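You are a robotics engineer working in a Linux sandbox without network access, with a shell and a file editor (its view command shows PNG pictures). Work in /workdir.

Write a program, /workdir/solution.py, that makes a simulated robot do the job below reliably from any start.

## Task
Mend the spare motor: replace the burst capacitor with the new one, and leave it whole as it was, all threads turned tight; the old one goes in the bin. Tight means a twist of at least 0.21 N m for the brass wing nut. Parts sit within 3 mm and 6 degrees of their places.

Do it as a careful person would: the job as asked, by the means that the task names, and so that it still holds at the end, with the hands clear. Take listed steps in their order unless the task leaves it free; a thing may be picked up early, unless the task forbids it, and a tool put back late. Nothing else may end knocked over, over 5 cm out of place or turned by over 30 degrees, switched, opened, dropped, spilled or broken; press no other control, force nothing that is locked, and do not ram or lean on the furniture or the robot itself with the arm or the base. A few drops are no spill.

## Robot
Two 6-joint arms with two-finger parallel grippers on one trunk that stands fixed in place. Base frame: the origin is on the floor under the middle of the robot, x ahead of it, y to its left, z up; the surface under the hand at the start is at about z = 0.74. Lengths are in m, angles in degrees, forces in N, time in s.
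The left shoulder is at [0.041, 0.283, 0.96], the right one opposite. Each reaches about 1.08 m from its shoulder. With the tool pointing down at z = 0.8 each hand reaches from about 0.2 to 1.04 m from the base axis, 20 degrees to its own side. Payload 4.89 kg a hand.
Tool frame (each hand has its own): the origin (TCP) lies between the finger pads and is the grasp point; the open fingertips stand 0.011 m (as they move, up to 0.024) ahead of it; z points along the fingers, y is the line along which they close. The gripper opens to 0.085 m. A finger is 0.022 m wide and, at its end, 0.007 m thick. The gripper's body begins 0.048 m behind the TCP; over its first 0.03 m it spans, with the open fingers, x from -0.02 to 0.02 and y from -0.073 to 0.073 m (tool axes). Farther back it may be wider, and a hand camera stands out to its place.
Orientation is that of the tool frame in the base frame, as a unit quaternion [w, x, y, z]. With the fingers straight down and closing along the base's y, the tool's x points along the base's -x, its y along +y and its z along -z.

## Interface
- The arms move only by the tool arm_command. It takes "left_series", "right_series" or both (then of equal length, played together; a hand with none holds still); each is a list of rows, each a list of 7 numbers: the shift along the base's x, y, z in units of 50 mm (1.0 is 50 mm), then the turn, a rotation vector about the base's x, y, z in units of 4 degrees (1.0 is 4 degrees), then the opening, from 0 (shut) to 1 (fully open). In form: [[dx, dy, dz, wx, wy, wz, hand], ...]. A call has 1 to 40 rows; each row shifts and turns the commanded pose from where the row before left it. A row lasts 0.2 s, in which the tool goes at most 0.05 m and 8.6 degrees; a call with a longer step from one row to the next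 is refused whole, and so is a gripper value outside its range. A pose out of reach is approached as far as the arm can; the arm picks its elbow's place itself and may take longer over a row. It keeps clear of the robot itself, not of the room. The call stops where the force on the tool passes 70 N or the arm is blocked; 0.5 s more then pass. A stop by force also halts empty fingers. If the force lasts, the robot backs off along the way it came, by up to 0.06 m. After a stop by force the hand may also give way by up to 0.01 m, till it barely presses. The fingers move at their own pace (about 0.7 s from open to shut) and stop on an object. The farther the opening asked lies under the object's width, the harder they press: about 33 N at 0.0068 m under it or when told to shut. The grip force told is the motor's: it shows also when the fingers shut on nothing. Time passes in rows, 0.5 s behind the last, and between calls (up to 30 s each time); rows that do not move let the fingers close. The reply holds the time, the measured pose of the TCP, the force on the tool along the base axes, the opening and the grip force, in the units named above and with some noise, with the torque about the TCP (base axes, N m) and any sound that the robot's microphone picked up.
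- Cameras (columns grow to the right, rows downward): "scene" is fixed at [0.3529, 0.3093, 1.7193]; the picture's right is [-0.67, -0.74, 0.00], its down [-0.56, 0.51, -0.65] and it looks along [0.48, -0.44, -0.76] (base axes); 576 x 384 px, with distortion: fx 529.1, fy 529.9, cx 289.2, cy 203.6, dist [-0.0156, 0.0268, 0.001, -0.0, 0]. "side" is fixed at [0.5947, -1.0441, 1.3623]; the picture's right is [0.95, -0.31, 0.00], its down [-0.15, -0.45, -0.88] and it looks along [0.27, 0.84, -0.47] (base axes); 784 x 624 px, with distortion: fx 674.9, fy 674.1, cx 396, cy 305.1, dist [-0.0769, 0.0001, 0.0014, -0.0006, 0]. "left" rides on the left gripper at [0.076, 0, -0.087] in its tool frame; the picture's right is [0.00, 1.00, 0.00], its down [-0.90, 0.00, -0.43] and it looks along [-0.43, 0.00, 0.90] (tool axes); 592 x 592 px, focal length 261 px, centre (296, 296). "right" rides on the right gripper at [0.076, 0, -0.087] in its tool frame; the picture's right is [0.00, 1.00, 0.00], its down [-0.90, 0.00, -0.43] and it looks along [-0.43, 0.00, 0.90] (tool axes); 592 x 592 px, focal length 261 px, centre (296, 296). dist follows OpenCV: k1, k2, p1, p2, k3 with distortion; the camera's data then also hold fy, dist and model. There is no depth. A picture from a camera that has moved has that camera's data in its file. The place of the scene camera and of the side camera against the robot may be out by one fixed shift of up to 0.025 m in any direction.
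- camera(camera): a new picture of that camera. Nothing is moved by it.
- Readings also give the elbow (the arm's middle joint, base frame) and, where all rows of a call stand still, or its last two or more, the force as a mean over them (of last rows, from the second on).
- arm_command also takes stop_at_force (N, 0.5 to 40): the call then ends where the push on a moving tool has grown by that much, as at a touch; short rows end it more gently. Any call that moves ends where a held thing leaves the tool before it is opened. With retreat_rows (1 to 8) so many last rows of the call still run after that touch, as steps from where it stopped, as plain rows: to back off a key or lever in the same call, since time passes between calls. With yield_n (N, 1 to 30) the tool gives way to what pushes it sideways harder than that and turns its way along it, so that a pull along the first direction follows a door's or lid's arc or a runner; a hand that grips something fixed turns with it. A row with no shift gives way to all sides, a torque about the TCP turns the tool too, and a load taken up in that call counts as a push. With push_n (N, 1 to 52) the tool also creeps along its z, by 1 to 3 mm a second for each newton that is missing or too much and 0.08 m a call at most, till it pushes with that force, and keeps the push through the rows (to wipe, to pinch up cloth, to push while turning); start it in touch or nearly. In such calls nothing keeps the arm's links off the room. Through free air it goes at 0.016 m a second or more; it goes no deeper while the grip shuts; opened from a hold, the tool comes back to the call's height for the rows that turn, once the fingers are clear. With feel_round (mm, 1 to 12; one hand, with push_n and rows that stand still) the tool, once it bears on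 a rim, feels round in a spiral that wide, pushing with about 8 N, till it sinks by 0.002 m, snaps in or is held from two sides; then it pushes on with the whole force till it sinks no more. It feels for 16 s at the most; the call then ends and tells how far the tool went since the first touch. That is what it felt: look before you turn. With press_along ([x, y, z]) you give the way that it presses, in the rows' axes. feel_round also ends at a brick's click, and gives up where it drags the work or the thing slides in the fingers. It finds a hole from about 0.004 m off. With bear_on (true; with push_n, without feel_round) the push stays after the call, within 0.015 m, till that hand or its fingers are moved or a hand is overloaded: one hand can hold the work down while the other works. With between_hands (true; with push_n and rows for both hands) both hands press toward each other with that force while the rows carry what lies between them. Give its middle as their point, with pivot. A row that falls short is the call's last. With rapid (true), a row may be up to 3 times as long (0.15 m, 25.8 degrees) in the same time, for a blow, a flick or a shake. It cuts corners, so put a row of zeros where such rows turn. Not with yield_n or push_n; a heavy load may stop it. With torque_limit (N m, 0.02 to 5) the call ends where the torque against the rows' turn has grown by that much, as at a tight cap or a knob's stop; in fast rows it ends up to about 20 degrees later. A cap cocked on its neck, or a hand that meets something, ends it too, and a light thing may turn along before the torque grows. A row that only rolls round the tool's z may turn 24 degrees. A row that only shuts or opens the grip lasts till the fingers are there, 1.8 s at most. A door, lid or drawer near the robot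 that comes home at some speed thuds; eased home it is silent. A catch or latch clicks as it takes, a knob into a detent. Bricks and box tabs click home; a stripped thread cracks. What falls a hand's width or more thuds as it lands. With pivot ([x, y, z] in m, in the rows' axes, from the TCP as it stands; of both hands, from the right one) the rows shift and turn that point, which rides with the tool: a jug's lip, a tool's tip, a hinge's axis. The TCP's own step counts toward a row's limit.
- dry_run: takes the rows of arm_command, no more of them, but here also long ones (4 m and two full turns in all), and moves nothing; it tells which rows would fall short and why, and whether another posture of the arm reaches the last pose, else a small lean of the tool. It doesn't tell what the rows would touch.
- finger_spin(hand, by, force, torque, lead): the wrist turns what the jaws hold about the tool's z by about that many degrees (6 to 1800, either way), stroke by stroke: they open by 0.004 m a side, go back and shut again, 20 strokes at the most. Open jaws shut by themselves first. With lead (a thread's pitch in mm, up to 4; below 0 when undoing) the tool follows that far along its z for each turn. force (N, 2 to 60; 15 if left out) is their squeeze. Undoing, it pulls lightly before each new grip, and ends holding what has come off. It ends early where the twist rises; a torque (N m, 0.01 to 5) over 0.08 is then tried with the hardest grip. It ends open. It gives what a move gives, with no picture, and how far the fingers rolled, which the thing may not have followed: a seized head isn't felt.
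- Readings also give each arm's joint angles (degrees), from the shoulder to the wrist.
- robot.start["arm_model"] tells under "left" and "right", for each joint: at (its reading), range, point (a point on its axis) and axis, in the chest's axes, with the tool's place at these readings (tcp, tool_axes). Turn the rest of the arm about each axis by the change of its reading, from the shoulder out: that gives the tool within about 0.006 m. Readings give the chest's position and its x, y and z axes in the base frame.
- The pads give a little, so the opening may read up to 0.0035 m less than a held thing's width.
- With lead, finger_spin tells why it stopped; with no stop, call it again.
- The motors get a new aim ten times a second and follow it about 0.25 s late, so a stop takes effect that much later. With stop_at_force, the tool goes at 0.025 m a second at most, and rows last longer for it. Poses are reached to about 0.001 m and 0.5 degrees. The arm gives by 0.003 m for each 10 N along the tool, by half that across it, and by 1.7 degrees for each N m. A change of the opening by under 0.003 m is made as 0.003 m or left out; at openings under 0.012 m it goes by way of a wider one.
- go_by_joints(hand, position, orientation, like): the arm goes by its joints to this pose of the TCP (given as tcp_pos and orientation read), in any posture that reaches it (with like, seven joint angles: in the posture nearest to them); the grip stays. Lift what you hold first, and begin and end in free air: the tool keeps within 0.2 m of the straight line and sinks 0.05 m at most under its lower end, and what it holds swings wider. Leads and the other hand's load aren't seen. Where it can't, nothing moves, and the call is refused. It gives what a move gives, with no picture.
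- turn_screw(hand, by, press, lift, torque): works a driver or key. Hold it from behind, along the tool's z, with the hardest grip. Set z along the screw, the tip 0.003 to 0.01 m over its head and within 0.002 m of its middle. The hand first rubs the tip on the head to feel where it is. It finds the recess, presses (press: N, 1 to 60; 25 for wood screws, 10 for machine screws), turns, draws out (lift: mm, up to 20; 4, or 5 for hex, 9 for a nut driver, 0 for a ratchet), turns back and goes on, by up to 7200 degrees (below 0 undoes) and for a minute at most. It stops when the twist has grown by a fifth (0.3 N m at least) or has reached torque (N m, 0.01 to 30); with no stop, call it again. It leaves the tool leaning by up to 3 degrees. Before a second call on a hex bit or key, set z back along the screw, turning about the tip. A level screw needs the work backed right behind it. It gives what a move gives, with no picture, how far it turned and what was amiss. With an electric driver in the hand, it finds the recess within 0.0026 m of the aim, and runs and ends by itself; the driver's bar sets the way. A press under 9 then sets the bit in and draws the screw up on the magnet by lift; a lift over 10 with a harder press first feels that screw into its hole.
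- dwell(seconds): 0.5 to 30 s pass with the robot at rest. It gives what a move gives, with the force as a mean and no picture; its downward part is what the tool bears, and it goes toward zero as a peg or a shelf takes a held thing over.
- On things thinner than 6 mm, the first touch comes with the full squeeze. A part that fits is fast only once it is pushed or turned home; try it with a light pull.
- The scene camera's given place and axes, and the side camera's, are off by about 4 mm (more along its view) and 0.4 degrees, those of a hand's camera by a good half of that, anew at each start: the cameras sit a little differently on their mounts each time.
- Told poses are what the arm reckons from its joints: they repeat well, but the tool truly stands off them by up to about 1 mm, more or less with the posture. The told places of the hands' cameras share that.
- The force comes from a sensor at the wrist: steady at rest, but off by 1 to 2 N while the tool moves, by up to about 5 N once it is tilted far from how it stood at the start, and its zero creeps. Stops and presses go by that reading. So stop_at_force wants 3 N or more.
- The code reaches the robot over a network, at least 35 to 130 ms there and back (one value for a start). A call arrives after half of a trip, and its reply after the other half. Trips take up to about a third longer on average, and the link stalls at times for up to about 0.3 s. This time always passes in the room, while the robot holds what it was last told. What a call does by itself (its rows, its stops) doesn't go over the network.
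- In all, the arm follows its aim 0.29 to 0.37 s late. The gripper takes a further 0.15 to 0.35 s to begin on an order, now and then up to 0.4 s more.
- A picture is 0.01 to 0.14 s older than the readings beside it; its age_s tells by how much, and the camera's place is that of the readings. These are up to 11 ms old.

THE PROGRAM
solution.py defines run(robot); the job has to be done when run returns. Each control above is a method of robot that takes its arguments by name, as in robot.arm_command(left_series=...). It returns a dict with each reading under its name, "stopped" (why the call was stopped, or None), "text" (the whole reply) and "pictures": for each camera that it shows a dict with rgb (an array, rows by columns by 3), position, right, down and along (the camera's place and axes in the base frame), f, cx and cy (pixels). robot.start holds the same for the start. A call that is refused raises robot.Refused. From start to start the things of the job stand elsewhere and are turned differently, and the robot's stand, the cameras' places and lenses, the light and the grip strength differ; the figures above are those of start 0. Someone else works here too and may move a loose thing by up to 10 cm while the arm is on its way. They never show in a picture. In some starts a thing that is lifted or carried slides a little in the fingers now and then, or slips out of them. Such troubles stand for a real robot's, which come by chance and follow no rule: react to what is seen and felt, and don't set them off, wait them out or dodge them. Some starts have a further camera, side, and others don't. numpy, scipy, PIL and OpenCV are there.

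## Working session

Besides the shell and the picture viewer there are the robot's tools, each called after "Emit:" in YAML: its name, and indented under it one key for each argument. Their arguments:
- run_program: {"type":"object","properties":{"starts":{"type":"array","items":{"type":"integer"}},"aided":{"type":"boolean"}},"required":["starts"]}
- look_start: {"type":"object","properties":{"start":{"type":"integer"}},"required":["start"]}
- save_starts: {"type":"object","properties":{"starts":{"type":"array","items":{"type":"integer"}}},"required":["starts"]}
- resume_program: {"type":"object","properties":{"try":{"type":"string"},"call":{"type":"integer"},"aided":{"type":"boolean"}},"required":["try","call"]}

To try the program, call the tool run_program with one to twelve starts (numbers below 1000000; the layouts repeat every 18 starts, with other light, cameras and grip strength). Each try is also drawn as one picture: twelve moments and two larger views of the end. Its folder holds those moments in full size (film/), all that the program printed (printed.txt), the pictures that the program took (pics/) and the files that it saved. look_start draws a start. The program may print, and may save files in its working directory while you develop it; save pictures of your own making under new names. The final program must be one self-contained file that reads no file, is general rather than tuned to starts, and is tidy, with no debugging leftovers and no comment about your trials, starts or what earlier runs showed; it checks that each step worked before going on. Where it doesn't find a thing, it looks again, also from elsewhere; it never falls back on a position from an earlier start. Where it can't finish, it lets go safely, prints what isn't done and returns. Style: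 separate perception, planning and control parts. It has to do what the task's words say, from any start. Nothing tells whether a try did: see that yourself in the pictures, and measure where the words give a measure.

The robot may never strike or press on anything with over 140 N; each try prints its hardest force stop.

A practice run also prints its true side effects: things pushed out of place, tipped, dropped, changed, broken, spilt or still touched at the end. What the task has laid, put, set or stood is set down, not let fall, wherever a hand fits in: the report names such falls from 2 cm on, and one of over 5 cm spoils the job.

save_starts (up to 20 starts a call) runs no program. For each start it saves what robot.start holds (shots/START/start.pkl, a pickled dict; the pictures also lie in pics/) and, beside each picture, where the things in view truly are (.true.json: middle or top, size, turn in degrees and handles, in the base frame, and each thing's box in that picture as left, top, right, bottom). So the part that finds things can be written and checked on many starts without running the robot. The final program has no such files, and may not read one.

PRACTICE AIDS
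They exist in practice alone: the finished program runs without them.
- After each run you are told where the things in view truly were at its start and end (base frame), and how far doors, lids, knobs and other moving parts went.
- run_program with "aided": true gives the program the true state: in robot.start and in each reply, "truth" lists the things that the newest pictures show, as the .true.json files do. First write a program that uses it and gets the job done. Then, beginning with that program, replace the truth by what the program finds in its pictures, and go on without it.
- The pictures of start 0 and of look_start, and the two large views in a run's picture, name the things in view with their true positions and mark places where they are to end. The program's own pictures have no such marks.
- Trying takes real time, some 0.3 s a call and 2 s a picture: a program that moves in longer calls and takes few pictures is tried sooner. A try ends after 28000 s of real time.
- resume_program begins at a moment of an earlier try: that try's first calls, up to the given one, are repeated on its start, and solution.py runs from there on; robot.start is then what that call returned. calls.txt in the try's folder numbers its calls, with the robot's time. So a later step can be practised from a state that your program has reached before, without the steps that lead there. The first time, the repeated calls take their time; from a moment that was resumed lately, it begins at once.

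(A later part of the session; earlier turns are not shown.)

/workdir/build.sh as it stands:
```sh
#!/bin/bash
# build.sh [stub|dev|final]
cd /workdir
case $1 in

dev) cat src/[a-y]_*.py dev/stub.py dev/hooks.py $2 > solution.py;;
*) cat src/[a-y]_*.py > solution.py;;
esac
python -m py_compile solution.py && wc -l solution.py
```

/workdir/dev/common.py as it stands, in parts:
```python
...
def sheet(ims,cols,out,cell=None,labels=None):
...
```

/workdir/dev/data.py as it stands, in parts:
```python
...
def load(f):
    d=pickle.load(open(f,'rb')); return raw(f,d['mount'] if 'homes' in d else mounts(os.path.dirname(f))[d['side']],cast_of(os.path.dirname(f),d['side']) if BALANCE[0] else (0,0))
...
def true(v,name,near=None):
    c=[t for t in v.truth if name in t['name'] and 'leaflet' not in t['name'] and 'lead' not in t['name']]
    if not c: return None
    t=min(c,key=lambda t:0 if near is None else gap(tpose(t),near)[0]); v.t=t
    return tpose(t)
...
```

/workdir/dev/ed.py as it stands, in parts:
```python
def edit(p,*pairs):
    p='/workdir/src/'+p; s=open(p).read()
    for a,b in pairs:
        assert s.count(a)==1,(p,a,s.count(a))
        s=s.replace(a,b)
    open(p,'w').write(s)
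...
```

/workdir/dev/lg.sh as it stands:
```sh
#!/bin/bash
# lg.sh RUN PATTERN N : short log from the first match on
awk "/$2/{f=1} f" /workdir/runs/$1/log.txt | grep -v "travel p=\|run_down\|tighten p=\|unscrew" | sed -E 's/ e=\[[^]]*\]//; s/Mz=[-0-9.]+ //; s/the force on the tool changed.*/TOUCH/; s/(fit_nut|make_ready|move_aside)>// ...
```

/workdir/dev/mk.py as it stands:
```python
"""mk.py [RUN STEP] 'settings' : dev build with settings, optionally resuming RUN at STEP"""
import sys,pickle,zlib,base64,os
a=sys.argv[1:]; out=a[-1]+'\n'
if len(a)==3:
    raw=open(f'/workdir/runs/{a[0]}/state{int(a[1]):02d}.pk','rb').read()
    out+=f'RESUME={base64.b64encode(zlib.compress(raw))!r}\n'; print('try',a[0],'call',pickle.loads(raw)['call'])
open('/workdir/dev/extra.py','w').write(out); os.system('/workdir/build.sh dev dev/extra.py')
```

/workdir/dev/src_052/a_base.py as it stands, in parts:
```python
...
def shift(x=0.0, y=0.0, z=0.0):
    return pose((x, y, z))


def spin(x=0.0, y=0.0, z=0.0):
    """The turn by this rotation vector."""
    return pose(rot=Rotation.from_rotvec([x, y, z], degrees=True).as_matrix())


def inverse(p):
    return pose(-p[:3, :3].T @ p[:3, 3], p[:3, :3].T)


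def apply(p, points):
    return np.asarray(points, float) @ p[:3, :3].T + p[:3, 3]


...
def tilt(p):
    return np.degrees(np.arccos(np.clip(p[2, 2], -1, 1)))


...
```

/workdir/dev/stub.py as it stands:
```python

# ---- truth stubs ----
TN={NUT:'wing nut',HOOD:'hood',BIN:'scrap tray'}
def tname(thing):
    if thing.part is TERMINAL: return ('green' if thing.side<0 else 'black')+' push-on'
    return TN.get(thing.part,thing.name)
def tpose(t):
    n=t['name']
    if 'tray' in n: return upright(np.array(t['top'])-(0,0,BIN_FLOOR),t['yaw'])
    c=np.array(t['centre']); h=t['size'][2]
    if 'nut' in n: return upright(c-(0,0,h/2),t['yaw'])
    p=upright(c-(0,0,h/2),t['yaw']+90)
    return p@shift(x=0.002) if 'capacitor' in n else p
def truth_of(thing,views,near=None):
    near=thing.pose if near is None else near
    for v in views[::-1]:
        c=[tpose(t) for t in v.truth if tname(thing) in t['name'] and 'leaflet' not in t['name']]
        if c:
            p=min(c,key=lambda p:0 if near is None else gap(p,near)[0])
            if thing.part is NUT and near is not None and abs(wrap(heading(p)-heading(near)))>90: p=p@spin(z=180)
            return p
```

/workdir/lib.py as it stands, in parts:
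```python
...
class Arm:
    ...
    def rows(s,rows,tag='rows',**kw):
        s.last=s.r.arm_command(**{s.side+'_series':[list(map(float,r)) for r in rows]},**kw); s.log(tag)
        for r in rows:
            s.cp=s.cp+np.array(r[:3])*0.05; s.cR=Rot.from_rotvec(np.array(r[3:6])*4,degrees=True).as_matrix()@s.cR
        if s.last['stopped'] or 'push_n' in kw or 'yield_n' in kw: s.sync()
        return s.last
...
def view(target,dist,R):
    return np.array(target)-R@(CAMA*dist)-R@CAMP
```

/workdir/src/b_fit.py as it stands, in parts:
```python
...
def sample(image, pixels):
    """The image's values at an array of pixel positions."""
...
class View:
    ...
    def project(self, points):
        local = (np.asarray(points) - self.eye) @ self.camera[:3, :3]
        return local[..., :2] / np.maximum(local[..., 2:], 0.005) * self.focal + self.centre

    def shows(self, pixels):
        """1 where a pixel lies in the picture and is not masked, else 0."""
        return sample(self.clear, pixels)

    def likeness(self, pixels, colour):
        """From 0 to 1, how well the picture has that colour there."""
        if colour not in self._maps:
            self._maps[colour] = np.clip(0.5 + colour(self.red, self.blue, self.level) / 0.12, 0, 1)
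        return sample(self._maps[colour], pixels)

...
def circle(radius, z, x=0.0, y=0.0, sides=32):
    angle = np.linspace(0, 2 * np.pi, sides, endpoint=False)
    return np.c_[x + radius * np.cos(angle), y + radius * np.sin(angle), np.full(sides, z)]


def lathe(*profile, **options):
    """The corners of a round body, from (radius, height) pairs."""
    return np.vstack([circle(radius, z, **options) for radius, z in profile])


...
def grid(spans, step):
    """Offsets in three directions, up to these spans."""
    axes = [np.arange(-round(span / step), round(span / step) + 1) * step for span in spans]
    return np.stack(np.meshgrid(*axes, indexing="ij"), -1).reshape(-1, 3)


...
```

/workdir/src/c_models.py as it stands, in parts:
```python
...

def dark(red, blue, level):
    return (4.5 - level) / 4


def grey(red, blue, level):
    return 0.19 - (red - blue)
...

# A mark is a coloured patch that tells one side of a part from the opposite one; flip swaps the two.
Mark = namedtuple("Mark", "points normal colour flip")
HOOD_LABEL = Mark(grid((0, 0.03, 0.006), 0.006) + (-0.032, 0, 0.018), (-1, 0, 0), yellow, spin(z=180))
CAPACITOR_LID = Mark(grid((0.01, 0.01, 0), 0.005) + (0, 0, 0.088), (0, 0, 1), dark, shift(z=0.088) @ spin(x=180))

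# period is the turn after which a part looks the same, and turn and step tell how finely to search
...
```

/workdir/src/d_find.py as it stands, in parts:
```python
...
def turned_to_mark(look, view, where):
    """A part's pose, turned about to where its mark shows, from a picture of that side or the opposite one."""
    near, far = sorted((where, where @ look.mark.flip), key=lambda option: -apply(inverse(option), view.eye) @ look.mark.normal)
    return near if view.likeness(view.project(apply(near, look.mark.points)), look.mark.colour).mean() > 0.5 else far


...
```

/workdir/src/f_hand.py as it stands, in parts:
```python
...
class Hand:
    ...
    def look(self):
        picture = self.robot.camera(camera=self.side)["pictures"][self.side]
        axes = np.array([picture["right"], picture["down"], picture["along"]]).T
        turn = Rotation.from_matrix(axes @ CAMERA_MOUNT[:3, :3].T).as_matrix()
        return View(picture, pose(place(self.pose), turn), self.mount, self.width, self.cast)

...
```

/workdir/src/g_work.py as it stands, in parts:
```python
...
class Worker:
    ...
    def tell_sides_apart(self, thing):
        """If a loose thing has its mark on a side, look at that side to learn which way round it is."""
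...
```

View /workdir/v/a.png

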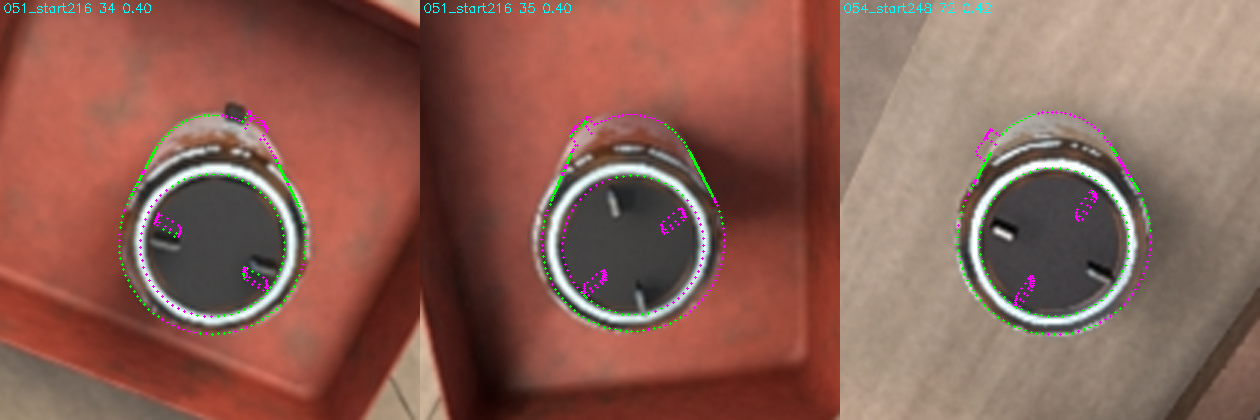

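```bash
cd /workdir && dev/lg.sh 054_start247 "STEP 8.*state 28" 44 175 | grep -v "views_of"; grep -n "^960 " -B2 runs/054_start247/log.txt | cut -c1-200
```

```text
STEP 8 seat the new capacitor call 252 state 28
  LOOK 042_r_seat_new-examine new capacitor [([0.709, -0.151, 0.784], -87.0, 90)]
  LOOK 043_r_seat_new-examine new capacitor [([0.709, -0.151, 0.784], -87.0, 90)]
  find new capacitor (0.015, 0.015) None [0.05, 0.1, 0.12, 0.07, 0.08, 0.14, 0.13, 0.1] 3.1s 
  find new capacitor (0.13, 0.13) [ 659.9 -155.6  781.3] y-26.6 t90 [0.13, 0.14, 0.04, 0.05, 0.08, 0.06, 0.14, 0.13, 0.04, 0.05, 0.09, 0.06, 0.15, 0.18] 17.7s ERR [-3.  -1.5 -
  LOOK 044_r_seat_new-examine new capacitor [([0.709, -0.151, 0.784], -87.0, 90)]
  LOOK 045_r_seat_new-examine new capacitor [([0.709, -0.151, 0.784], -87.0, 90)]
  find new capacitor (0.015, 0.015) [ 659.7 -154.9  783.4] y-16.8 t91 [0.1, 0.16, 0.52, 0.27, 0.51, 0.23, 0.52, 0.53, 0.3, 0.53] 4.4s ERR [-3.1 -1.3 -0.8] -19.8
  LOOK 046_r_seat_new-tell_sides_apart new capacitor [([0.709, -0.151, 0.784], -87.0, 90)]
  LOOK 047_r_seat_new-grip new capacitor [([0.709, -0.151, 0.784], -87.0, 90)]
  adjusted new capacitor [ 660.3 -155.3  783.4] y-16.7 t91 [0.52] 0.1s ERR [-2.5 -1.7 -0.8] -19.7
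682 r seat_new>carry_off>grip p=[ 721.2 -150.9  811.5] yaw=3.5 lean=[  0.9 -19.8] F=[0.6, -1.5, 0.2] w=61.9   
684 r seat_new>carry_off>grip>creep p=[ 721.1 -150.7  791.5] yaw=3.5 lean=[  0.9 -19.8] F=[0.7, -0.9, 0.0] w=61.9   
685 r seat_new>carry_off>grip>creep p=[ 721.6 -152.4  791.6] yaw=3.4 lean=[  1.4 -20. ] F=[0.9, -1.0, -0.1] w=61.9   
687 r seat_new>carry_off>grip>set_jaws p=[ 721.7 -152.4  791.7] yaw=3.4 lean=[  1.4 -20. ] F=[1.0, -1.0, 0.0] w=44.4   
689 r seat_new>carry_off>lift p=[ 721.9 -152.3  811.8] yaw=3.4 lean=[  1.4 -20. ] F=[1.1, -0.7, -2.4] w=44.4 h=39.5  
  LOOK 048_r_seat_new-bring new capacitor [([0.799, -0.302, 0.786], -2.0, 89)]
  held new capacitor [ 0.2  0.8 -0.1] 0.7 [0.5, 0.52] 0.1s ERR [ 0.7 -1.9 -0. ] -18.5
699 r seat_new>carry_off>park>set_down>bring>creep p=[ 800.1 -288.6  786.7] yaw=90.5 lean=[21.2  0.6] F=[-1.0, -2.4, -1.9] w=44.4 h=13.2  
701 r seat_new>carry_off>park>set_down>lower p=[ 800.  -288.5  772.8] yaw=90.5 lean=[21.2  0.6] F=[-0.5, -2.0, -3.0] w=44.4 h=-0.7  TOUCH
702 r seat_new>carry_off>park>set_down>let_go>set_jaws p=[ 800.  -288.5  772.8] yaw=90.5 lean=[21.3  0.6] F=[-0.4, -2.0, -1.3] w=62.4   
705 r seat_new>carry_off>park>set_down>let_go>back_off p=[ 800.1 -288.4  812.9] yaw=90.5 lean=[21.3  0.6] F=[-0.8, -2.1, -2.4] w=62.4   
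  LOOK 049_r_seat_new-examine new capacitor [([0.799, -0.302, 0.764], 0.0, 90)]
  LOOK 050_r_seat_new-examine new capacitor [([0.799, -0.302, 0.764], 0.0, 90)]
  find new capacitor (0.015, 0.015) [ 799.9 -261.7  762.6] y-75.9 t91 [0.17, 0.54, 0.54, 0.23, 0.54, 0.54, 0.27, 0.54] 3.5s ERR [  0.6 -10.   -1.2] -165.9
  LOOK 051_r_seat_new-tell_sides_apart new capacitor [([0.799, -0.302, 0.764], 0.0, 90)]
  LOOK 052_r_seat_new-grip new capacitor [([0.799, -0.302, 0.764], 0.0, 90)]
  adjusted new capacitor [ 800.2 -262.1  762.6] y-75.4 t91 [0.53] 0.1s ERR [  1.2 -10.3  -1.2] -165.4
734 r seat_new>carry_off>grip p=[ 798.8 -343.3  787.8] yaw=-89.7 lean=[30.   0.4] F=[-0.9, -2.3, -1.4] w=62.4   
736 r seat_new>carry_off>grip>creep p=[ 799.  -333.4  771.3] yaw=-89.7 lean=[30.   0.4] F=[-0.3, -2.7, -2.2] w=62.4   
737 r seat_new>carry_off>grip>creep p=[ 800.6 -331.9  770.4] yaw=-89.9 lean=[30.  -0.3] F=[-0.9, -2.4, -1.2] w=62.4   
739 r seat_new>carry_off>grip>set_jaws p=[ 800.6 -331.9  770.5] yaw=-89.9 lean=[30.  -0.3] F=[-1.5, -2.1, -1.3] w=44.4   
742 r seat_new>carry_off>lift p=[ 800.3 -331.8  790.1] yaw=-90.1 lean=[30.3  0.1] F=[-0.9, -2.5, -3.4] w=44.4 h=18.6  
  LOOK 053_r_seat_new-bring new capacitor [([0.631, -0.05, 0.801], 135.0, 179)]
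  held new capacitor [0.  0.1 1. ] 0.0 [0.38, 0.39] 0.2s ERR [ 3.9  2.7 10. ] 149.3
752 r seat_new>carry_off>park>set_down>bring>creep p=[622.9 -49.4 824.9] yaw=0.1 lean=[  0.3 -60.5] F=[3.4, -0.1, -1.6] w=44.4 h=-9.3  
753 r seat_new>carry_off>park>set_down>lower p=[622.8 -49.3 819.9] yaw=-0.0 lean=[  0.1 -60.5] F=[2.8, -0.1, 0.4] w=44.4 h=-14.3  TOUCH
754 r seat_new>carry_off>park>set_down>let_go>set_jaws p=[622.7 -49.3 819.9] yaw=-0.0 lean=[  0.1 -60.5] F=[2.8, 0.3, 0.0] w=61.7   
757 r seat_new>carry_off>park>set_down>let_go>back_off p=[588.4 -49.7 839.8] yaw=0.1 lean=[  0.3 -60.5] F=[3.7, -0.2, -0.3] w=61.7   
  LOOK 054_r_seat_new-examine new capacitor [([0.618, 0.018, 0.762], -25.0, 90)]
  LOOK 055_r_seat_new-examine new capacitor [([0.618, 0.018, 0.762], -25.0, 90)]
  find new capacitor (0.015, 0.015) None [0.06, 0.07] 0.3s 
  find new capacitor (0.13, 0.13) [603.  -17.7 760.8] y62.2 t89 [0.15, 0.13, 0.13, 0.04, 0.09, 0.04, 0.16, 0.13, 0.05, 0.13, 0.1, 0.04, 0.19, 0.18] 6.0s ERR [4.2 6.4 0.6] -2.8
  LOOK 056_l_seat_new-examine new capacitor [([0.618, 0.018, 0.762], -25.0, 90)]
428-955 r plug>press p=[754.6 -59.7 886.8] e=[0. 0. 0.] yaw=90.5 lean=[ 0.4 -0.1] F=[-7.7, -5.2, 38.3] Mz=0.02 w=10.1 h=-0.5 ['snap'] 
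429-958 r plug>let_go>set_jaws p=[754.3 -60.5 887. ] e=[-0.3 -0.8  0.2] yaw=90.5 lean=[0.8 0. ] F=[0.5, -1.0, 0.0] Mz=0.01 w=30.0   
430:960 r plug>let_go>back_off p=[754.1 -59.4 906.4] e=[ -0.2   1.1 -20.6] yaw=90.5 lean=[0.4 0.2] F=[0.6, -1.4, -0.5] Mz=-0.01 w=30.0   
```

```bash
cd /workdir && cat > dev/t56.py <<'E'
exec(open('/workdir/dev/data.py').read())
ims=[];L=[];rows=[]
for f in sorted(glob.glob('/workdir/runs/0[45]*/v*tell_sides_apart.pkl')):
    v=load(f)
    if 'capac' not in v.d['thing']: continue
    w=v.d['guess']; t=true(v,v.d['thing'].split()[0],w)
    if t is None or abs(tilt(t)-90)>25: continue
    m=CAPACITOR_LID; near,far=sorted((w,w@m.flip),key=lambda o:-apply(inverse(o),v.eye)@m.normal)
    d=(np.array(v.t['centre'])-apply(near,(0,0,0.044)))@near[:3,2]
    px=v.project(apply(near,m.points)); lv=sample(v.level,px); rb=sample(v.red-v.blue,px)
    side=v.project(apply(near,[(0,0,0.045)])+(0,0,0.02))
    rows.append((f[14:27]+f.split('/')[-1][:4],v.d['thing'][:3],round(d*1000),round(float(np.median(lv)),2),round(float(np.median(rb)),2),round(float(v.likeness(px,dark).mean()),2)))
    c=v.project(apply(near,(0,0,0.06))).astype(int); im=v.rgb[:,:,::-1]
    big=cv2.resize(im[c[1]-50:c[1]+50,c[0]-50:c[0]+50],(180,180),interpolation=cv2.INTER_CUBIC)
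    ims.append(big); L.append(f'{len(rows)-1} {rows[-1][3]} {rows[-1][5]}')
print(len(ims)); sheet(ims[-35:],7,'a',labels=L[-35:]); print([(k,r[0]) for k,r in enumerate(rows) if '247' in r[0]])
E
python dev/t56.py
```

```text
0Traceback (most recent call last):
  File "/workdir/dev/t56.py", line 16, in <module>
    print(len(ims)); sheet(ims[-35:],7,'a',labels=L[-35:]); print([(k,r[0]) for k,r in enumerate(rows) if '247' in r[0]])
                     ~~~~~^^^^^^^^^^^^^^^^^^^^^^^^^^^^^^^^
  File "<string>", line 20, in sheet
ValueError: max() iterable argument is empty
```

View /workdir/v/a.png

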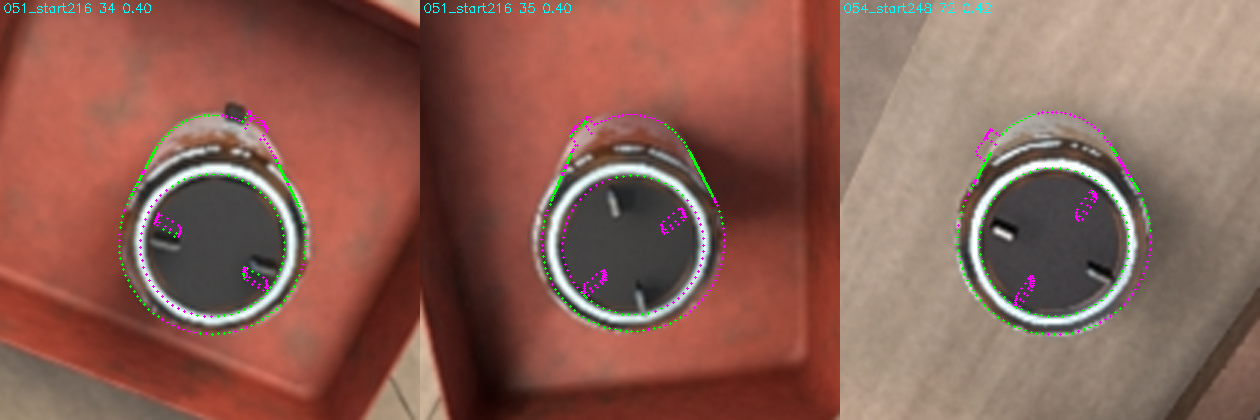

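```bash
cd /workdir && sed -i "s/if t is None or abs(tilt(t)-90)>25: continue/if t is None or abs((v.t.get('tilt') or 0)-90)>25: continue/" dev/t56.py && python dev/t56.py
```

```text
39
[(36, '054_start247/v046'), (37, '054_start247/v051'), (38, '054_start247/v058')]
```

View /workdir/v/a.png

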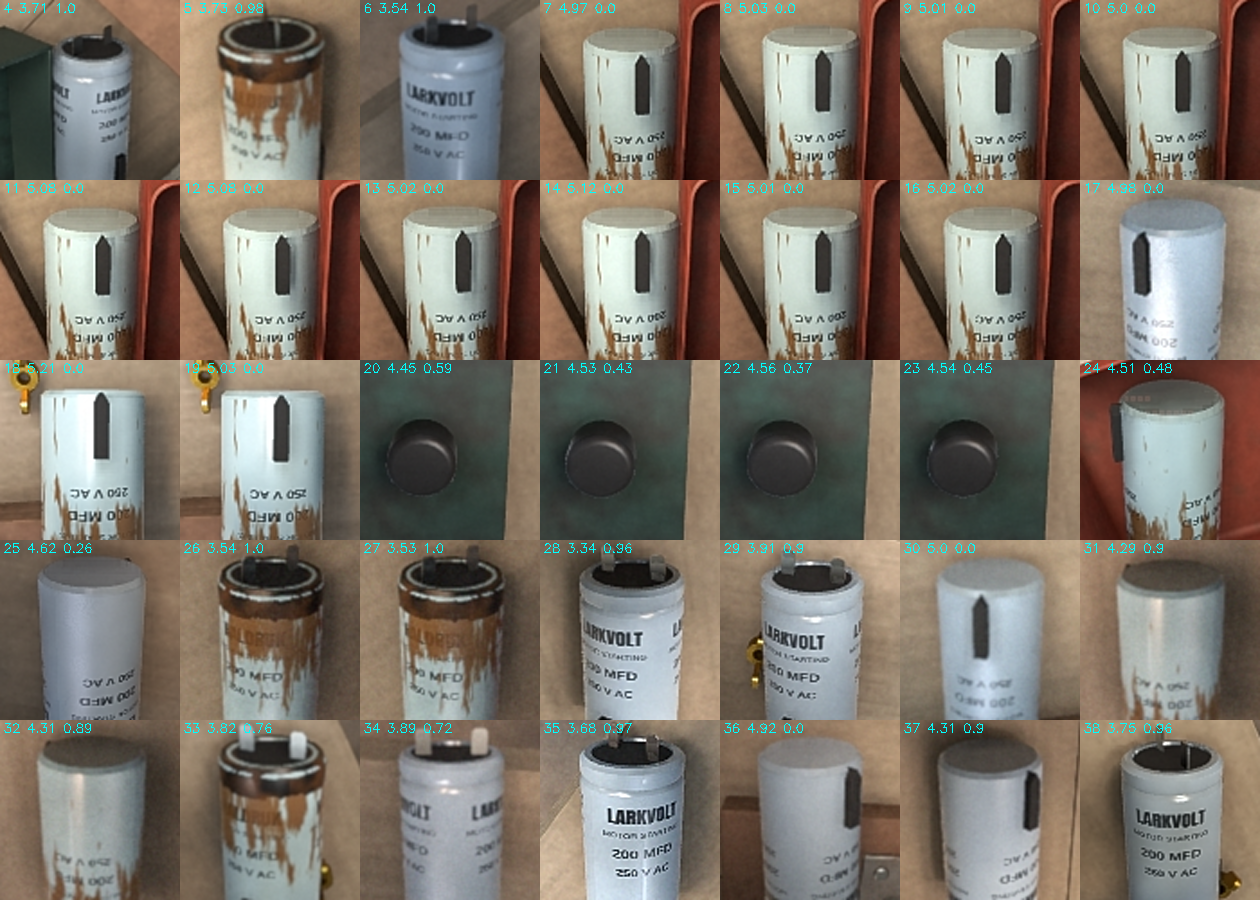

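```bash
cd /workdir && cat > dev/t57.py <<'E'
exec(open('/workdir/dev/data.py').read())
rows=[];k=-1
for f in sorted(glob.glob('/workdir/runs/0[45]*/v*tell_sides_apart.pkl')):
    if '054_' < f[14:18]: continue
    v=load(f)
    if 'capac' not in v.d['thing']: continue
    w=v.d['guess']; t=true(v,v.d['thing'].split()[0],w)
    if t is None or abs((v.t.get('tilt') or 0)-90)>25: continue
    k+=1
    m=CAPACITOR_LID; near,far=sorted((w,w@m.flip),key=lambda o:-apply(inverse(o),v.eye)@m.normal)
    lv=sample(v.level,v.project(apply(near,m.points)))
    face=sample(v.level,v.project(apply(near,np.vstack([circle(r,0.088) for r in (0.019,0.021)]))))
    rows.append((k,np.median(lv),np.median(lv)-np.median(v.level[v.clear>0]),np.median(lv)-np.median(face),np.percentile(lv,25)))
R=np.array(rows); R=R[~np.isin(R[:,0],(20,21,22,23))]; lid=R[:,1]<4.1
for c,n in enumerate(('median','minus picture','minus rim','p25'),1): print(n,'lid',np.sort(R[lid,c]).round(2)[-7:],'base',np.sort(R[~lid,c]).round(2)[:7])
E
python dev/t57.py
```

```text
median lid [3.71 3.73 3.73 3.75 3.82 3.89 3.91] base [4.29 4.31 4.31 4.51 4.62 4.72 4.92]
minus picture lid [-1.05 -1.05 -1.04 -0.99 -0.97 -0.9  -0.8 ] base [-0.64 -0.5  -0.3  -0.22 -0.14  0.04  0.06]
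minus rim lid [-0.87 -0.84 -0.83 -0.83 -0.76 -0.75 -0.73] base [-0.13 -0.12 -0.08 -0.04 -0.03 -0.03 -0.01]
p25 lid [3.67 3.67 3.67 3.7  3.77 3.82 3.86] base [4.23 4.24 4.27 4.43 4.56 4.68 4.89]
```

```bash
cd /workdir && python - <<'E'
exec(open('/workdir/dev/ed.py').read())
edit('c_models.py',
('''def dark(red, blue, level):
    return (4.5 - level) / 4


''',''),
('''# A mark is a coloured patch that tells one side of a part from the opposite one; flip swaps the two.
Mark = namedtuple("Mark", "points normal colour flip")
HOOD_LABEL = Mark(grid((0, 0.03, 0.006), 0.006) + (-0.032, 0, 0.018), (-1, 0, 0), yellow, spin(z=180))
CAPACITOR_LID = Mark(grid((0.01, 0.01, 0), 0.005) + (0, 0, 0.088), (0, 0, 1), dark, shift(z=0.088) @ spin(x=180))
''','''def shows_label(view, hood):
    label = grid((0, 0.03, 0.006), 0.006) + (-0.032, 0, 0.018)
    return view.likeness(view.project(apply(hood, label)), yellow).mean() > 0.5


def shows_lid(view, capacitor):
    """The lid is much darker than its rim, while the foot is even."""
    lid, rim = (sample(view.level, view.project(apply(capacitor, lathe(*((radius, 0.088) for radius in radii)))))
                for radii in ((0.005, 0.011), (0.0185, 0.02)))
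    return np.median(lid) < np.median(rim) - 0.4


# A mark tells one side of a part from the opposite one; flip swaps the two.
Mark = namedtuple("Mark", "shows normal flip")
HOOD_LABEL = Mark(shows_label, (-1, 0, 0), spin(z=180))
CAPACITOR_LID = Mark(shows_lid, (0, 0, 1), shift(z=0.088) @ spin(x=180))
'''))
edit('d_find.py',('return near if view.likeness(view.project(apply(near, look.mark.points)), look.mark.colour).mean() > 0.5 else far','return near if look.mark.shows(view, near) else far'))
s=open('dev/t57.py').read()
s=s.replace("apply(near,m.points)","apply(near,lathe((0.005,0.088),(0.011,0.088)))").replace("(0.019,0.021)","(0.0185,0.02)")
open('dev/t57.py','w').write(s)
E
python dev/t57.py | grep rim; time timeout 570 python dev/t43.py bur new
```

```text
minus rim lid [-0.92 -0.9  -0.85 -0.83 -0.82 -0.8  -0.76] base [-0.11 -0.08 -0.05 -0.04 -0.03 -0.03 -0.02]
BAD 050_start0/v046_l burst tilt 56 sp 0.13 -> (9, 121) [(0.25, 2), (0.29, 101), (0.45, 121)] 17s
BAD 050_start2/v053_r new c tilt 90 sp 0.13 -> (78, 88) [(0.24, 1), (0.2, 89), (0.33, 88)] 23s
BAD 052_start230/v078 new c tilt 56 sp 0.13 -> (48, 9) [(0.23, 3), (0.19, 0), (0.23, 88), (0.35, 9)] 24s
BAD 052_start232/v050 burst tilt 71 sp 0.015 -> (16, 105) [(0.21, 1), (0.34, 84), (0.49, 105)] 4s
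25 29
real	2m33.381s
user	4m50.184s
sys	0m0.924s
```

```bash
cd /workdir && python dev/mk.py 'SEED=0'; cat > dev/sum.py <<'E'
"""sum.py RUN: what each try of a run ended with, from its log"""
import glob,sys,re
for f in sorted(glob.glob(f'/workdir/runs/{sys.argv[1]}_*/log.txt')):
    L=open(f).read().split('\n'); print(f.split('/')[-2],[l.split()[1] for l in L if l.startswith('STEP')][-1],[l[7:] for l in L if l.startswith('  cast')],[l[8:] for l in L if l.startswith('  mount')])
E
```

```text
2268 solution.py
```

Emit:
run_program:
  starts: [245,248,247,256,257,258,259,260,261,262,263,264]
  aided: true

```text
start 245: the program ran to its end; ended at 1430 s after 538 calls; force stops 0; side effects: none; picture: runs/056_start245/film.png
truly, at the start (base frame, m): new capacitor middle [0.731, 0.033, 0.789], turned 160.0 degrees; green terminal hood middle [0.855, 0.0, 0.881], turned -90.0 degrees; brass wing nut middle [0.855, 0.056, 0.9], turned -90.0 degrees; brass wing nut middle [0.855, -0.056, 0.9], turned -90.0 degrees; burst capacitor middle [0.853, 0.0, 0.813], turned -90.0 degrees; scrap tray top [0.928, 0.32, 0.744], turned -111.0 degrees
truly, at the end (base frame, m): new capacitor middle [0.853, 0.0, 0.813], turned -89.0 degrees; green terminal hood middle [0.855, 0.0, 0.881], turned -90.0 degrees; brass wing nut middle [0.855, 0.056, 0.9], turned 47.0 degrees; brass wing nut middle [0.855, -0.056, 0.9], turned -95.0 degrees; burst capacitor middle [0.926, 0.321, 0.793], turned -91.0 degrees; scrap tray top [0.928, 0.32, 0.744], turned -111.0 degrees
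  trouble: the hood slipped out of the fingers 475
  trouble: the new capacitor slipped out of the fingers 685

start 248: the program ran to its end; ended at 1358 s after 546 calls; force stops 0; side effects: none; picture: runs/056_start248/film.png
truly, at the start (base frame, m): new capacitor middle [0.816, -0.417, 0.789], turned 102.0 degrees; green terminal hood middle [0.805, -0.1, 0.881], turned -90.0 degrees; brass wing nut middle [0.805, -0.044, 0.9], turned -90.0 degrees; brass wing nut middle [0.805, -0.156, 0.9], turned -90.0 degrees; burst capacitor middle [0.803, -0.1, 0.813], turned -90.0 degrees; scrap tray top [0.913, 0.185, 0.744], turned -116.0 degrees
truly, at the end (base frame, m): new capacitor middle [0.803, -0.1, 0.813], turned -90.0 degrees; green terminal hood middle [0.805, -0.101, 0.881], turned -90.0 degrees; brass wing nut middle [0.805, -0.044, 0.9], turned -100.0 degrees; brass wing nut middle [0.805, -0.156, 0.9], turned -110.0 degrees; burst capacitor middle [0.913, 0.185, 0.793], turned -90.0 degrees; scrap tray top [0.913, 0.185, 0.744], turned -116.0 degrees

start 247: the program ran to its end; ended at 1384 s after 551 calls; force stops 0; side effects: none; picture: runs/056_start247/film.png
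truly, at the start (base frame, m): new capacitor middle [0.691, -0.275, 0.789], turned -169.0 degrees; green terminal hood middle [0.755, -0.05, 0.881], turned -90.0 degrees; brass wing nut middle [0.755, 0.006, 0.9], turned -90.0 degrees; brass wing nut middle [0.755, -0.106, 0.9], turned -90.0 degrees; burst capacitor middle [0.753, -0.05, 0.813], turned -90.0 degrees; scrap tray top [0.797, 0.296, 0.744], turned -99.0 degrees; green motor lead middle [0.81, -0.105, 0.829]
truly, at the end (base frame, m): new capacitor middle [0.753, -0.05, 0.813], turned -90.0 degrees; green terminal hood middle [0.755, -0.05, 0.881], turned -90.0 degrees; brass wing nut middle [0.755, 0.006, 0.9], turned -139.0 degrees; brass wing nut middle [0.755, -0.106, 0.9], turned 79.0 degrees; burst capacitor middle [0.796, 0.296, 0.793], turned -89.0 degrees; scrap tray top [0.797, 0.296, 0.744], turned -99.0 degrees

start 256: the program ran to its end; ended at 1388 s after 552 calls; force stops 0; side effects: none; picture: runs/056_start256/film.png
truly, at the start (base frame, m): new capacitor middle [0.8, -0.256, 0.789], turned -29.0 degrees; green terminal hood middle [0.755, -0.05, 0.881], turned -90.0 degrees; brass wing nut middle [0.755, 0.006, 0.9], turned -90.0 degrees; brass wing nut middle [0.755, -0.106, 0.9], turned -90.0 degrees; burst capacitor middle [0.753, -0.05, 0.813], turned -90.0 degrees; scrap tray top [0.838, 0.278, 0.744], turned -89.0 degrees; green motor lead middle [0.81, -0.105, 0.829]; black motor lead middle [0.81, 0.004, 0.829]
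truly, at the end (base frame, m): new capacitor middle [0.753, -0.05, 0.813], turned -90.0 degrees; green terminal hood middle [0.755, -0.051, 0.881], turned -90.0 degrees; brass wing nut middle [0.755, 0.006, 0.9], turned 37.0 degrees; brass wing nut middle [0.755, -0.106, 0.9], turned -102.0 degrees; burst capacitor middle [0.838, 0.277, 0.793], turned -90.0 degrees; scrap tray top [0.838, 0.278, 0.744], turned -89.0 degrees

start 257: the program ran to its end; ended at 1426 s after 559 calls; force stops 0; side effects: none; picture: runs/056_start257/film.png
truly, at the start (base frame, m): new capacitor middle [0.866, -0.262, 0.789], turned -113.0 degrees; green terminal hood middle [0.805, 0.0, 0.881], turned -90.0 degrees; brass wing nut middle [0.805, 0.056, 0.9], turned -90.0 degrees; brass wing nut middle [0.805, -0.056, 0.9], turned -90.0 degrees; burst capacitor middle [0.803, 0.0, 0.813], turned -90.0 degrees; scrap tray top [0.937, 0.271, 0.744], turned -113.0 degrees
truly, at the end (base frame, m): new capacitor middle [0.803, 0.0, 0.813], turned -90.0 degrees; green terminal hood middle [0.805, 0.0, 0.881], turned -90.0 degrees; brass wing nut middle [0.805, 0.056, 0.9], turned 43.0 degrees; brass wing nut middle [0.805, -0.056, 0.9], turned -102.0 degrees; burst capacitor middle [0.936, 0.27, 0.793], turned -91.0 degrees; scrap tray top [0.937, 0.271, 0.744], turned -113.0 degrees

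start 258: the program ran to its end; ended at 1410 s after 561 calls; force stops 0; side effects: none; picture: runs/056_start258/film.png
truly, at the start (base frame, m): new capacitor middle [0.616, -0.158, 0.789], turned 143.0 degrees; green terminal hood middle [0.755, -0.05, 0.881], turned -90.0 degrees; brass wing nut middle [0.755, 0.006, 0.9], turned -90.0 degrees; brass wing nut middle [0.755, -0.106, 0.9], turned -90.0 degrees; burst capacitor middle [0.753, -0.05, 0.813], turned -90.0 degrees; scrap tray top [0.744, 0.282, 0.744], turned -57.0 degrees
truly, at the end (base frame, m): new capacitor middle [0.753, -0.05, 0.813], turned -91.0 degrees; green terminal hood middle [0.754, -0.051, 0.881], turned -90.0 degrees; brass wing nut middle [0.755, 0.006, 0.9], turned 43.0 degrees; brass wing nut middle [0.755, -0.106, 0.9], turned -99.0 degrees; burst capacitor middle [0.743, 0.28, 0.793], turned -90.0 degrees; scrap tray top [0.744, 0.282, 0.744], turned -57.0 degrees
  trouble: the right wing nut is not where it was 857

start 259: the program ran to its end; ended at 1489 s after 602 calls; force stops 0; side effects: none; picture: runs/056_start259/film.png
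truly, at the start (base frame, m): new capacitor middle [0.725, -0.314, 0.789], turned -18.0 degrees; green terminal hood middle [0.805, -0.1, 0.881], turned -90.0 degrees; brass wing nut middle [0.805, -0.044, 0.9], turned -90.0 degrees; brass wing nut middle [0.805, -0.156, 0.9], turned -90.0 degrees; burst capacitor middle [0.803, -0.1, 0.813], turned -90.0 degrees; scrap tray top [0.815, 0.179, 0.744], turned -100.0 degrees
truly, at the end (base frame, m): new capacitor middle [0.803, -0.1, 0.813], turned -90.0 degrees; green terminal hood middle [0.806, -0.1, 0.881], turned -90.0 degrees; brass wing nut middle [0.805, -0.044, 0.9], turned -100.0 degrees; brass wing nut middle [0.805, -0.156, 0.9], turned 71.0 degrees; burst capacitor middle [0.815, 0.178, 0.793], turned -88.0 degrees; scrap tray top [0.815, 0.179, 0.744], turned -100.0 degrees
  trouble: the right wing nut slipped out of the fingers 252
  trouble: the right wing nut slipped out of the fingers 913

start 260: the program ran to its end; ended at 1329 s after 529 calls; force stops 0; side effects: none; picture: runs/056_start260/film.png
truly, at the start (base frame, m): new capacitor middle [0.662, -0.042, 0.789], turned -46.0 degrees; green terminal hood middle [0.755, -0.1, 0.881], turned -90.0 degrees; brass wing nut middle [0.755, -0.044, 0.9], turned -90.0 degrees; brass wing nut middle [0.755, -0.156, 0.9], turned -90.0 degrees; burst capacitor middle [0.753, -0.1, 0.813], turned -90.0 degrees; scrap tray top [0.841, 0.245, 0.744], turned -112.0 degrees; green motor lead middle [0.81, -0.155, 0.829]
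truly, at the end (base frame, m): new capacitor middle [0.753, -0.1, 0.813], turned -90.0 degrees; green terminal hood middle [0.755, -0.1, 0.881], turned -90.0 degrees; brass wing nut middle [0.755, -0.044, 0.9], turned -99.0 degrees; brass wing nut middle [0.755, -0.156, 0.9], turned -104.0 degrees; burst capacitor middle [0.84, 0.243, 0.793], turned -91.0 degrees

start 261: the program ran to its end; ended at 1402 s after 553 calls; force stops 0; side effects: none; picture: runs/056_start261/film.png
truly, at the start (base frame, m): new capacitor middle [0.728, -0.283, 0.789], turned 179.0 degrees; green terminal hood middle [0.755, -0.05, 0.881], turned -90.0 degrees; brass wing nut middle [0.755, 0.006, 0.9], turned -90.0 degrees; brass wing nut middle [0.755, -0.106, 0.9], turned -90.0 degrees; burst capacitor middle [0.753, -0.05, 0.813], turned -90.0 degrees; scrap tray top [0.864, 0.227, 0.744], turned -113.0 degrees; black motor lead middle [0.81, 0.004, 0.829]
truly, at the end (base frame, m): new capacitor middle [0.753, -0.05, 0.813], turned -90.0 degrees; green terminal hood middle [0.755, -0.05, 0.881], turned -90.0 degrees; brass wing nut middle [0.755, 0.006, 0.9], turned 41.0 degrees; brass wing nut middle [0.755, -0.106, 0.9], turned 79.0 degrees; burst capacitor middle [0.864, 0.226, 0.793], turned -90.0 degrees; scrap tray top [0.864, 0.227, 0.744], turned -113.0 degrees
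  trouble: the right wing nut is not where it was 862

start 262: the program ran to its end; ended at 1435 s after 559 calls; force stops 0; side effects: none; picture: runs/056_start262/film.png
truly, at the start (base frame, m): new capacitor middle [0.726, -0.028, 0.789], turned -70.0 degrees; green terminal hood middle [0.805, 0.0, 0.881], turned -90.0 degrees; brass wing nut middle [0.805, 0.056, 0.9], turned -90.0 degrees; brass wing nut middle [0.805, -0.056, 0.9], turned -90.0 degrees; burst capacitor middle [0.803, 0.0, 0.813], turned -90.0 degrees; scrap tray top [0.905, 0.337, 0.744], turned -71.0 degrees
truly, at the end (base frame, m): new capacitor middle [0.803, 0.0, 0.813], turned -90.0 degrees; green terminal hood middle [0.806, 0.0, 0.881], turned -90.0 degrees; brass wing nut middle [0.805, 0.056, 0.9], turned 48.0 degrees; brass wing nut middle [0.805, -0.056, 0.9], turned -104.0 degrees; burst capacitor middle [0.904, 0.335, 0.793], turned -90.0 degrees; scrap tray top [0.905, 0.337, 0.744], turned -71.0 degrees
  trouble: the left wing nut is not where it was 1075

start 263: the program ran to its end; ended at 1367 s after 550 calls; force stops 0; side effects: none; picture: runs/056_start263/film.png
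truly, at the start (base frame, m): new capacitor middle [0.731, 0.032, 0.789], turned 160.0 degrees; green terminal hood middle [0.855, 0.0, 0.881], turned -90.0 degrees; brass wing nut middle [0.855, 0.056, 0.9], turned -90.0 degrees; brass wing nut middle [0.855, -0.056, 0.9], turned -90.0 degrees; burst capacitor middle [0.853, 0.0, 0.813], turned -90.0 degrees; scrap tray top [0.928, 0.32, 0.744], turned -111.0 degrees
truly, at the end (base frame, m): new capacitor middle [0.853, -0.001, 0.813], turned -90.0 degrees; green terminal hood middle [0.855, -0.001, 0.881], turned -90.0 degrees; brass wing nut middle [0.855, 0.056, 0.9], turned 43.0 degrees; brass wing nut middle [0.855, -0.056, 0.9], turned -98.0 degrees; burst capacitor middle [0.927, 0.321, 0.793], turned -90.0 degrees; scrap tray top [0.928, 0.32, 0.744], turned -111.0 degrees

start 264: the program ran to its end; ended at 1343 s after 544 calls; force stops 0; side effects: none; picture: runs/056_start264/film.png
truly, at the start (base frame, m): new capacitor middle [0.884, -0.492, 0.789], turned -114.0 degrees; green terminal hood middle [0.855, -0.15, 0.881], turned -90.0 degrees; brass wing nut middle [0.855, -0.094, 0.9], turned -90.0 degrees; brass wing nut middle [0.855, -0.206, 0.9], turned -90.0 degrees; burst capacitor middle [0.853, -0.15, 0.813], turned -90.0 degrees; scrap tray top [0.799, 0.121, 0.744], turned -103.0 degrees; bin middle [0.799, 0.121, 0.765], turned -103.0 degrees
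truly, at the end (base frame, m): new capacitor middle [0.853, -0.15, 0.813], turned -90.0 degrees; green terminal hood middle [0.855, -0.15, 0.881], turned -90.0 degrees; black push-on terminal middle [0.855, -0.138, 0.866], turned -92.0 degrees; green push-on terminal middle [0.855, -0.162, 0.866], turned -91.0 degrees; brass wing nut middle [0.855, -0.094, 0.9], turned -106.0 degrees; brass wing nut middle [0.855, -0.206, 0.9], turned 68.0 degrees; burst capacitor middle [0.798, 0.124, 0.793], turned -133.0 degrees; scrap tray top [0.799, 0.121, 0.744], turned -103.0 degrees
  trouble: the left wing nut is not where it was 1016
```

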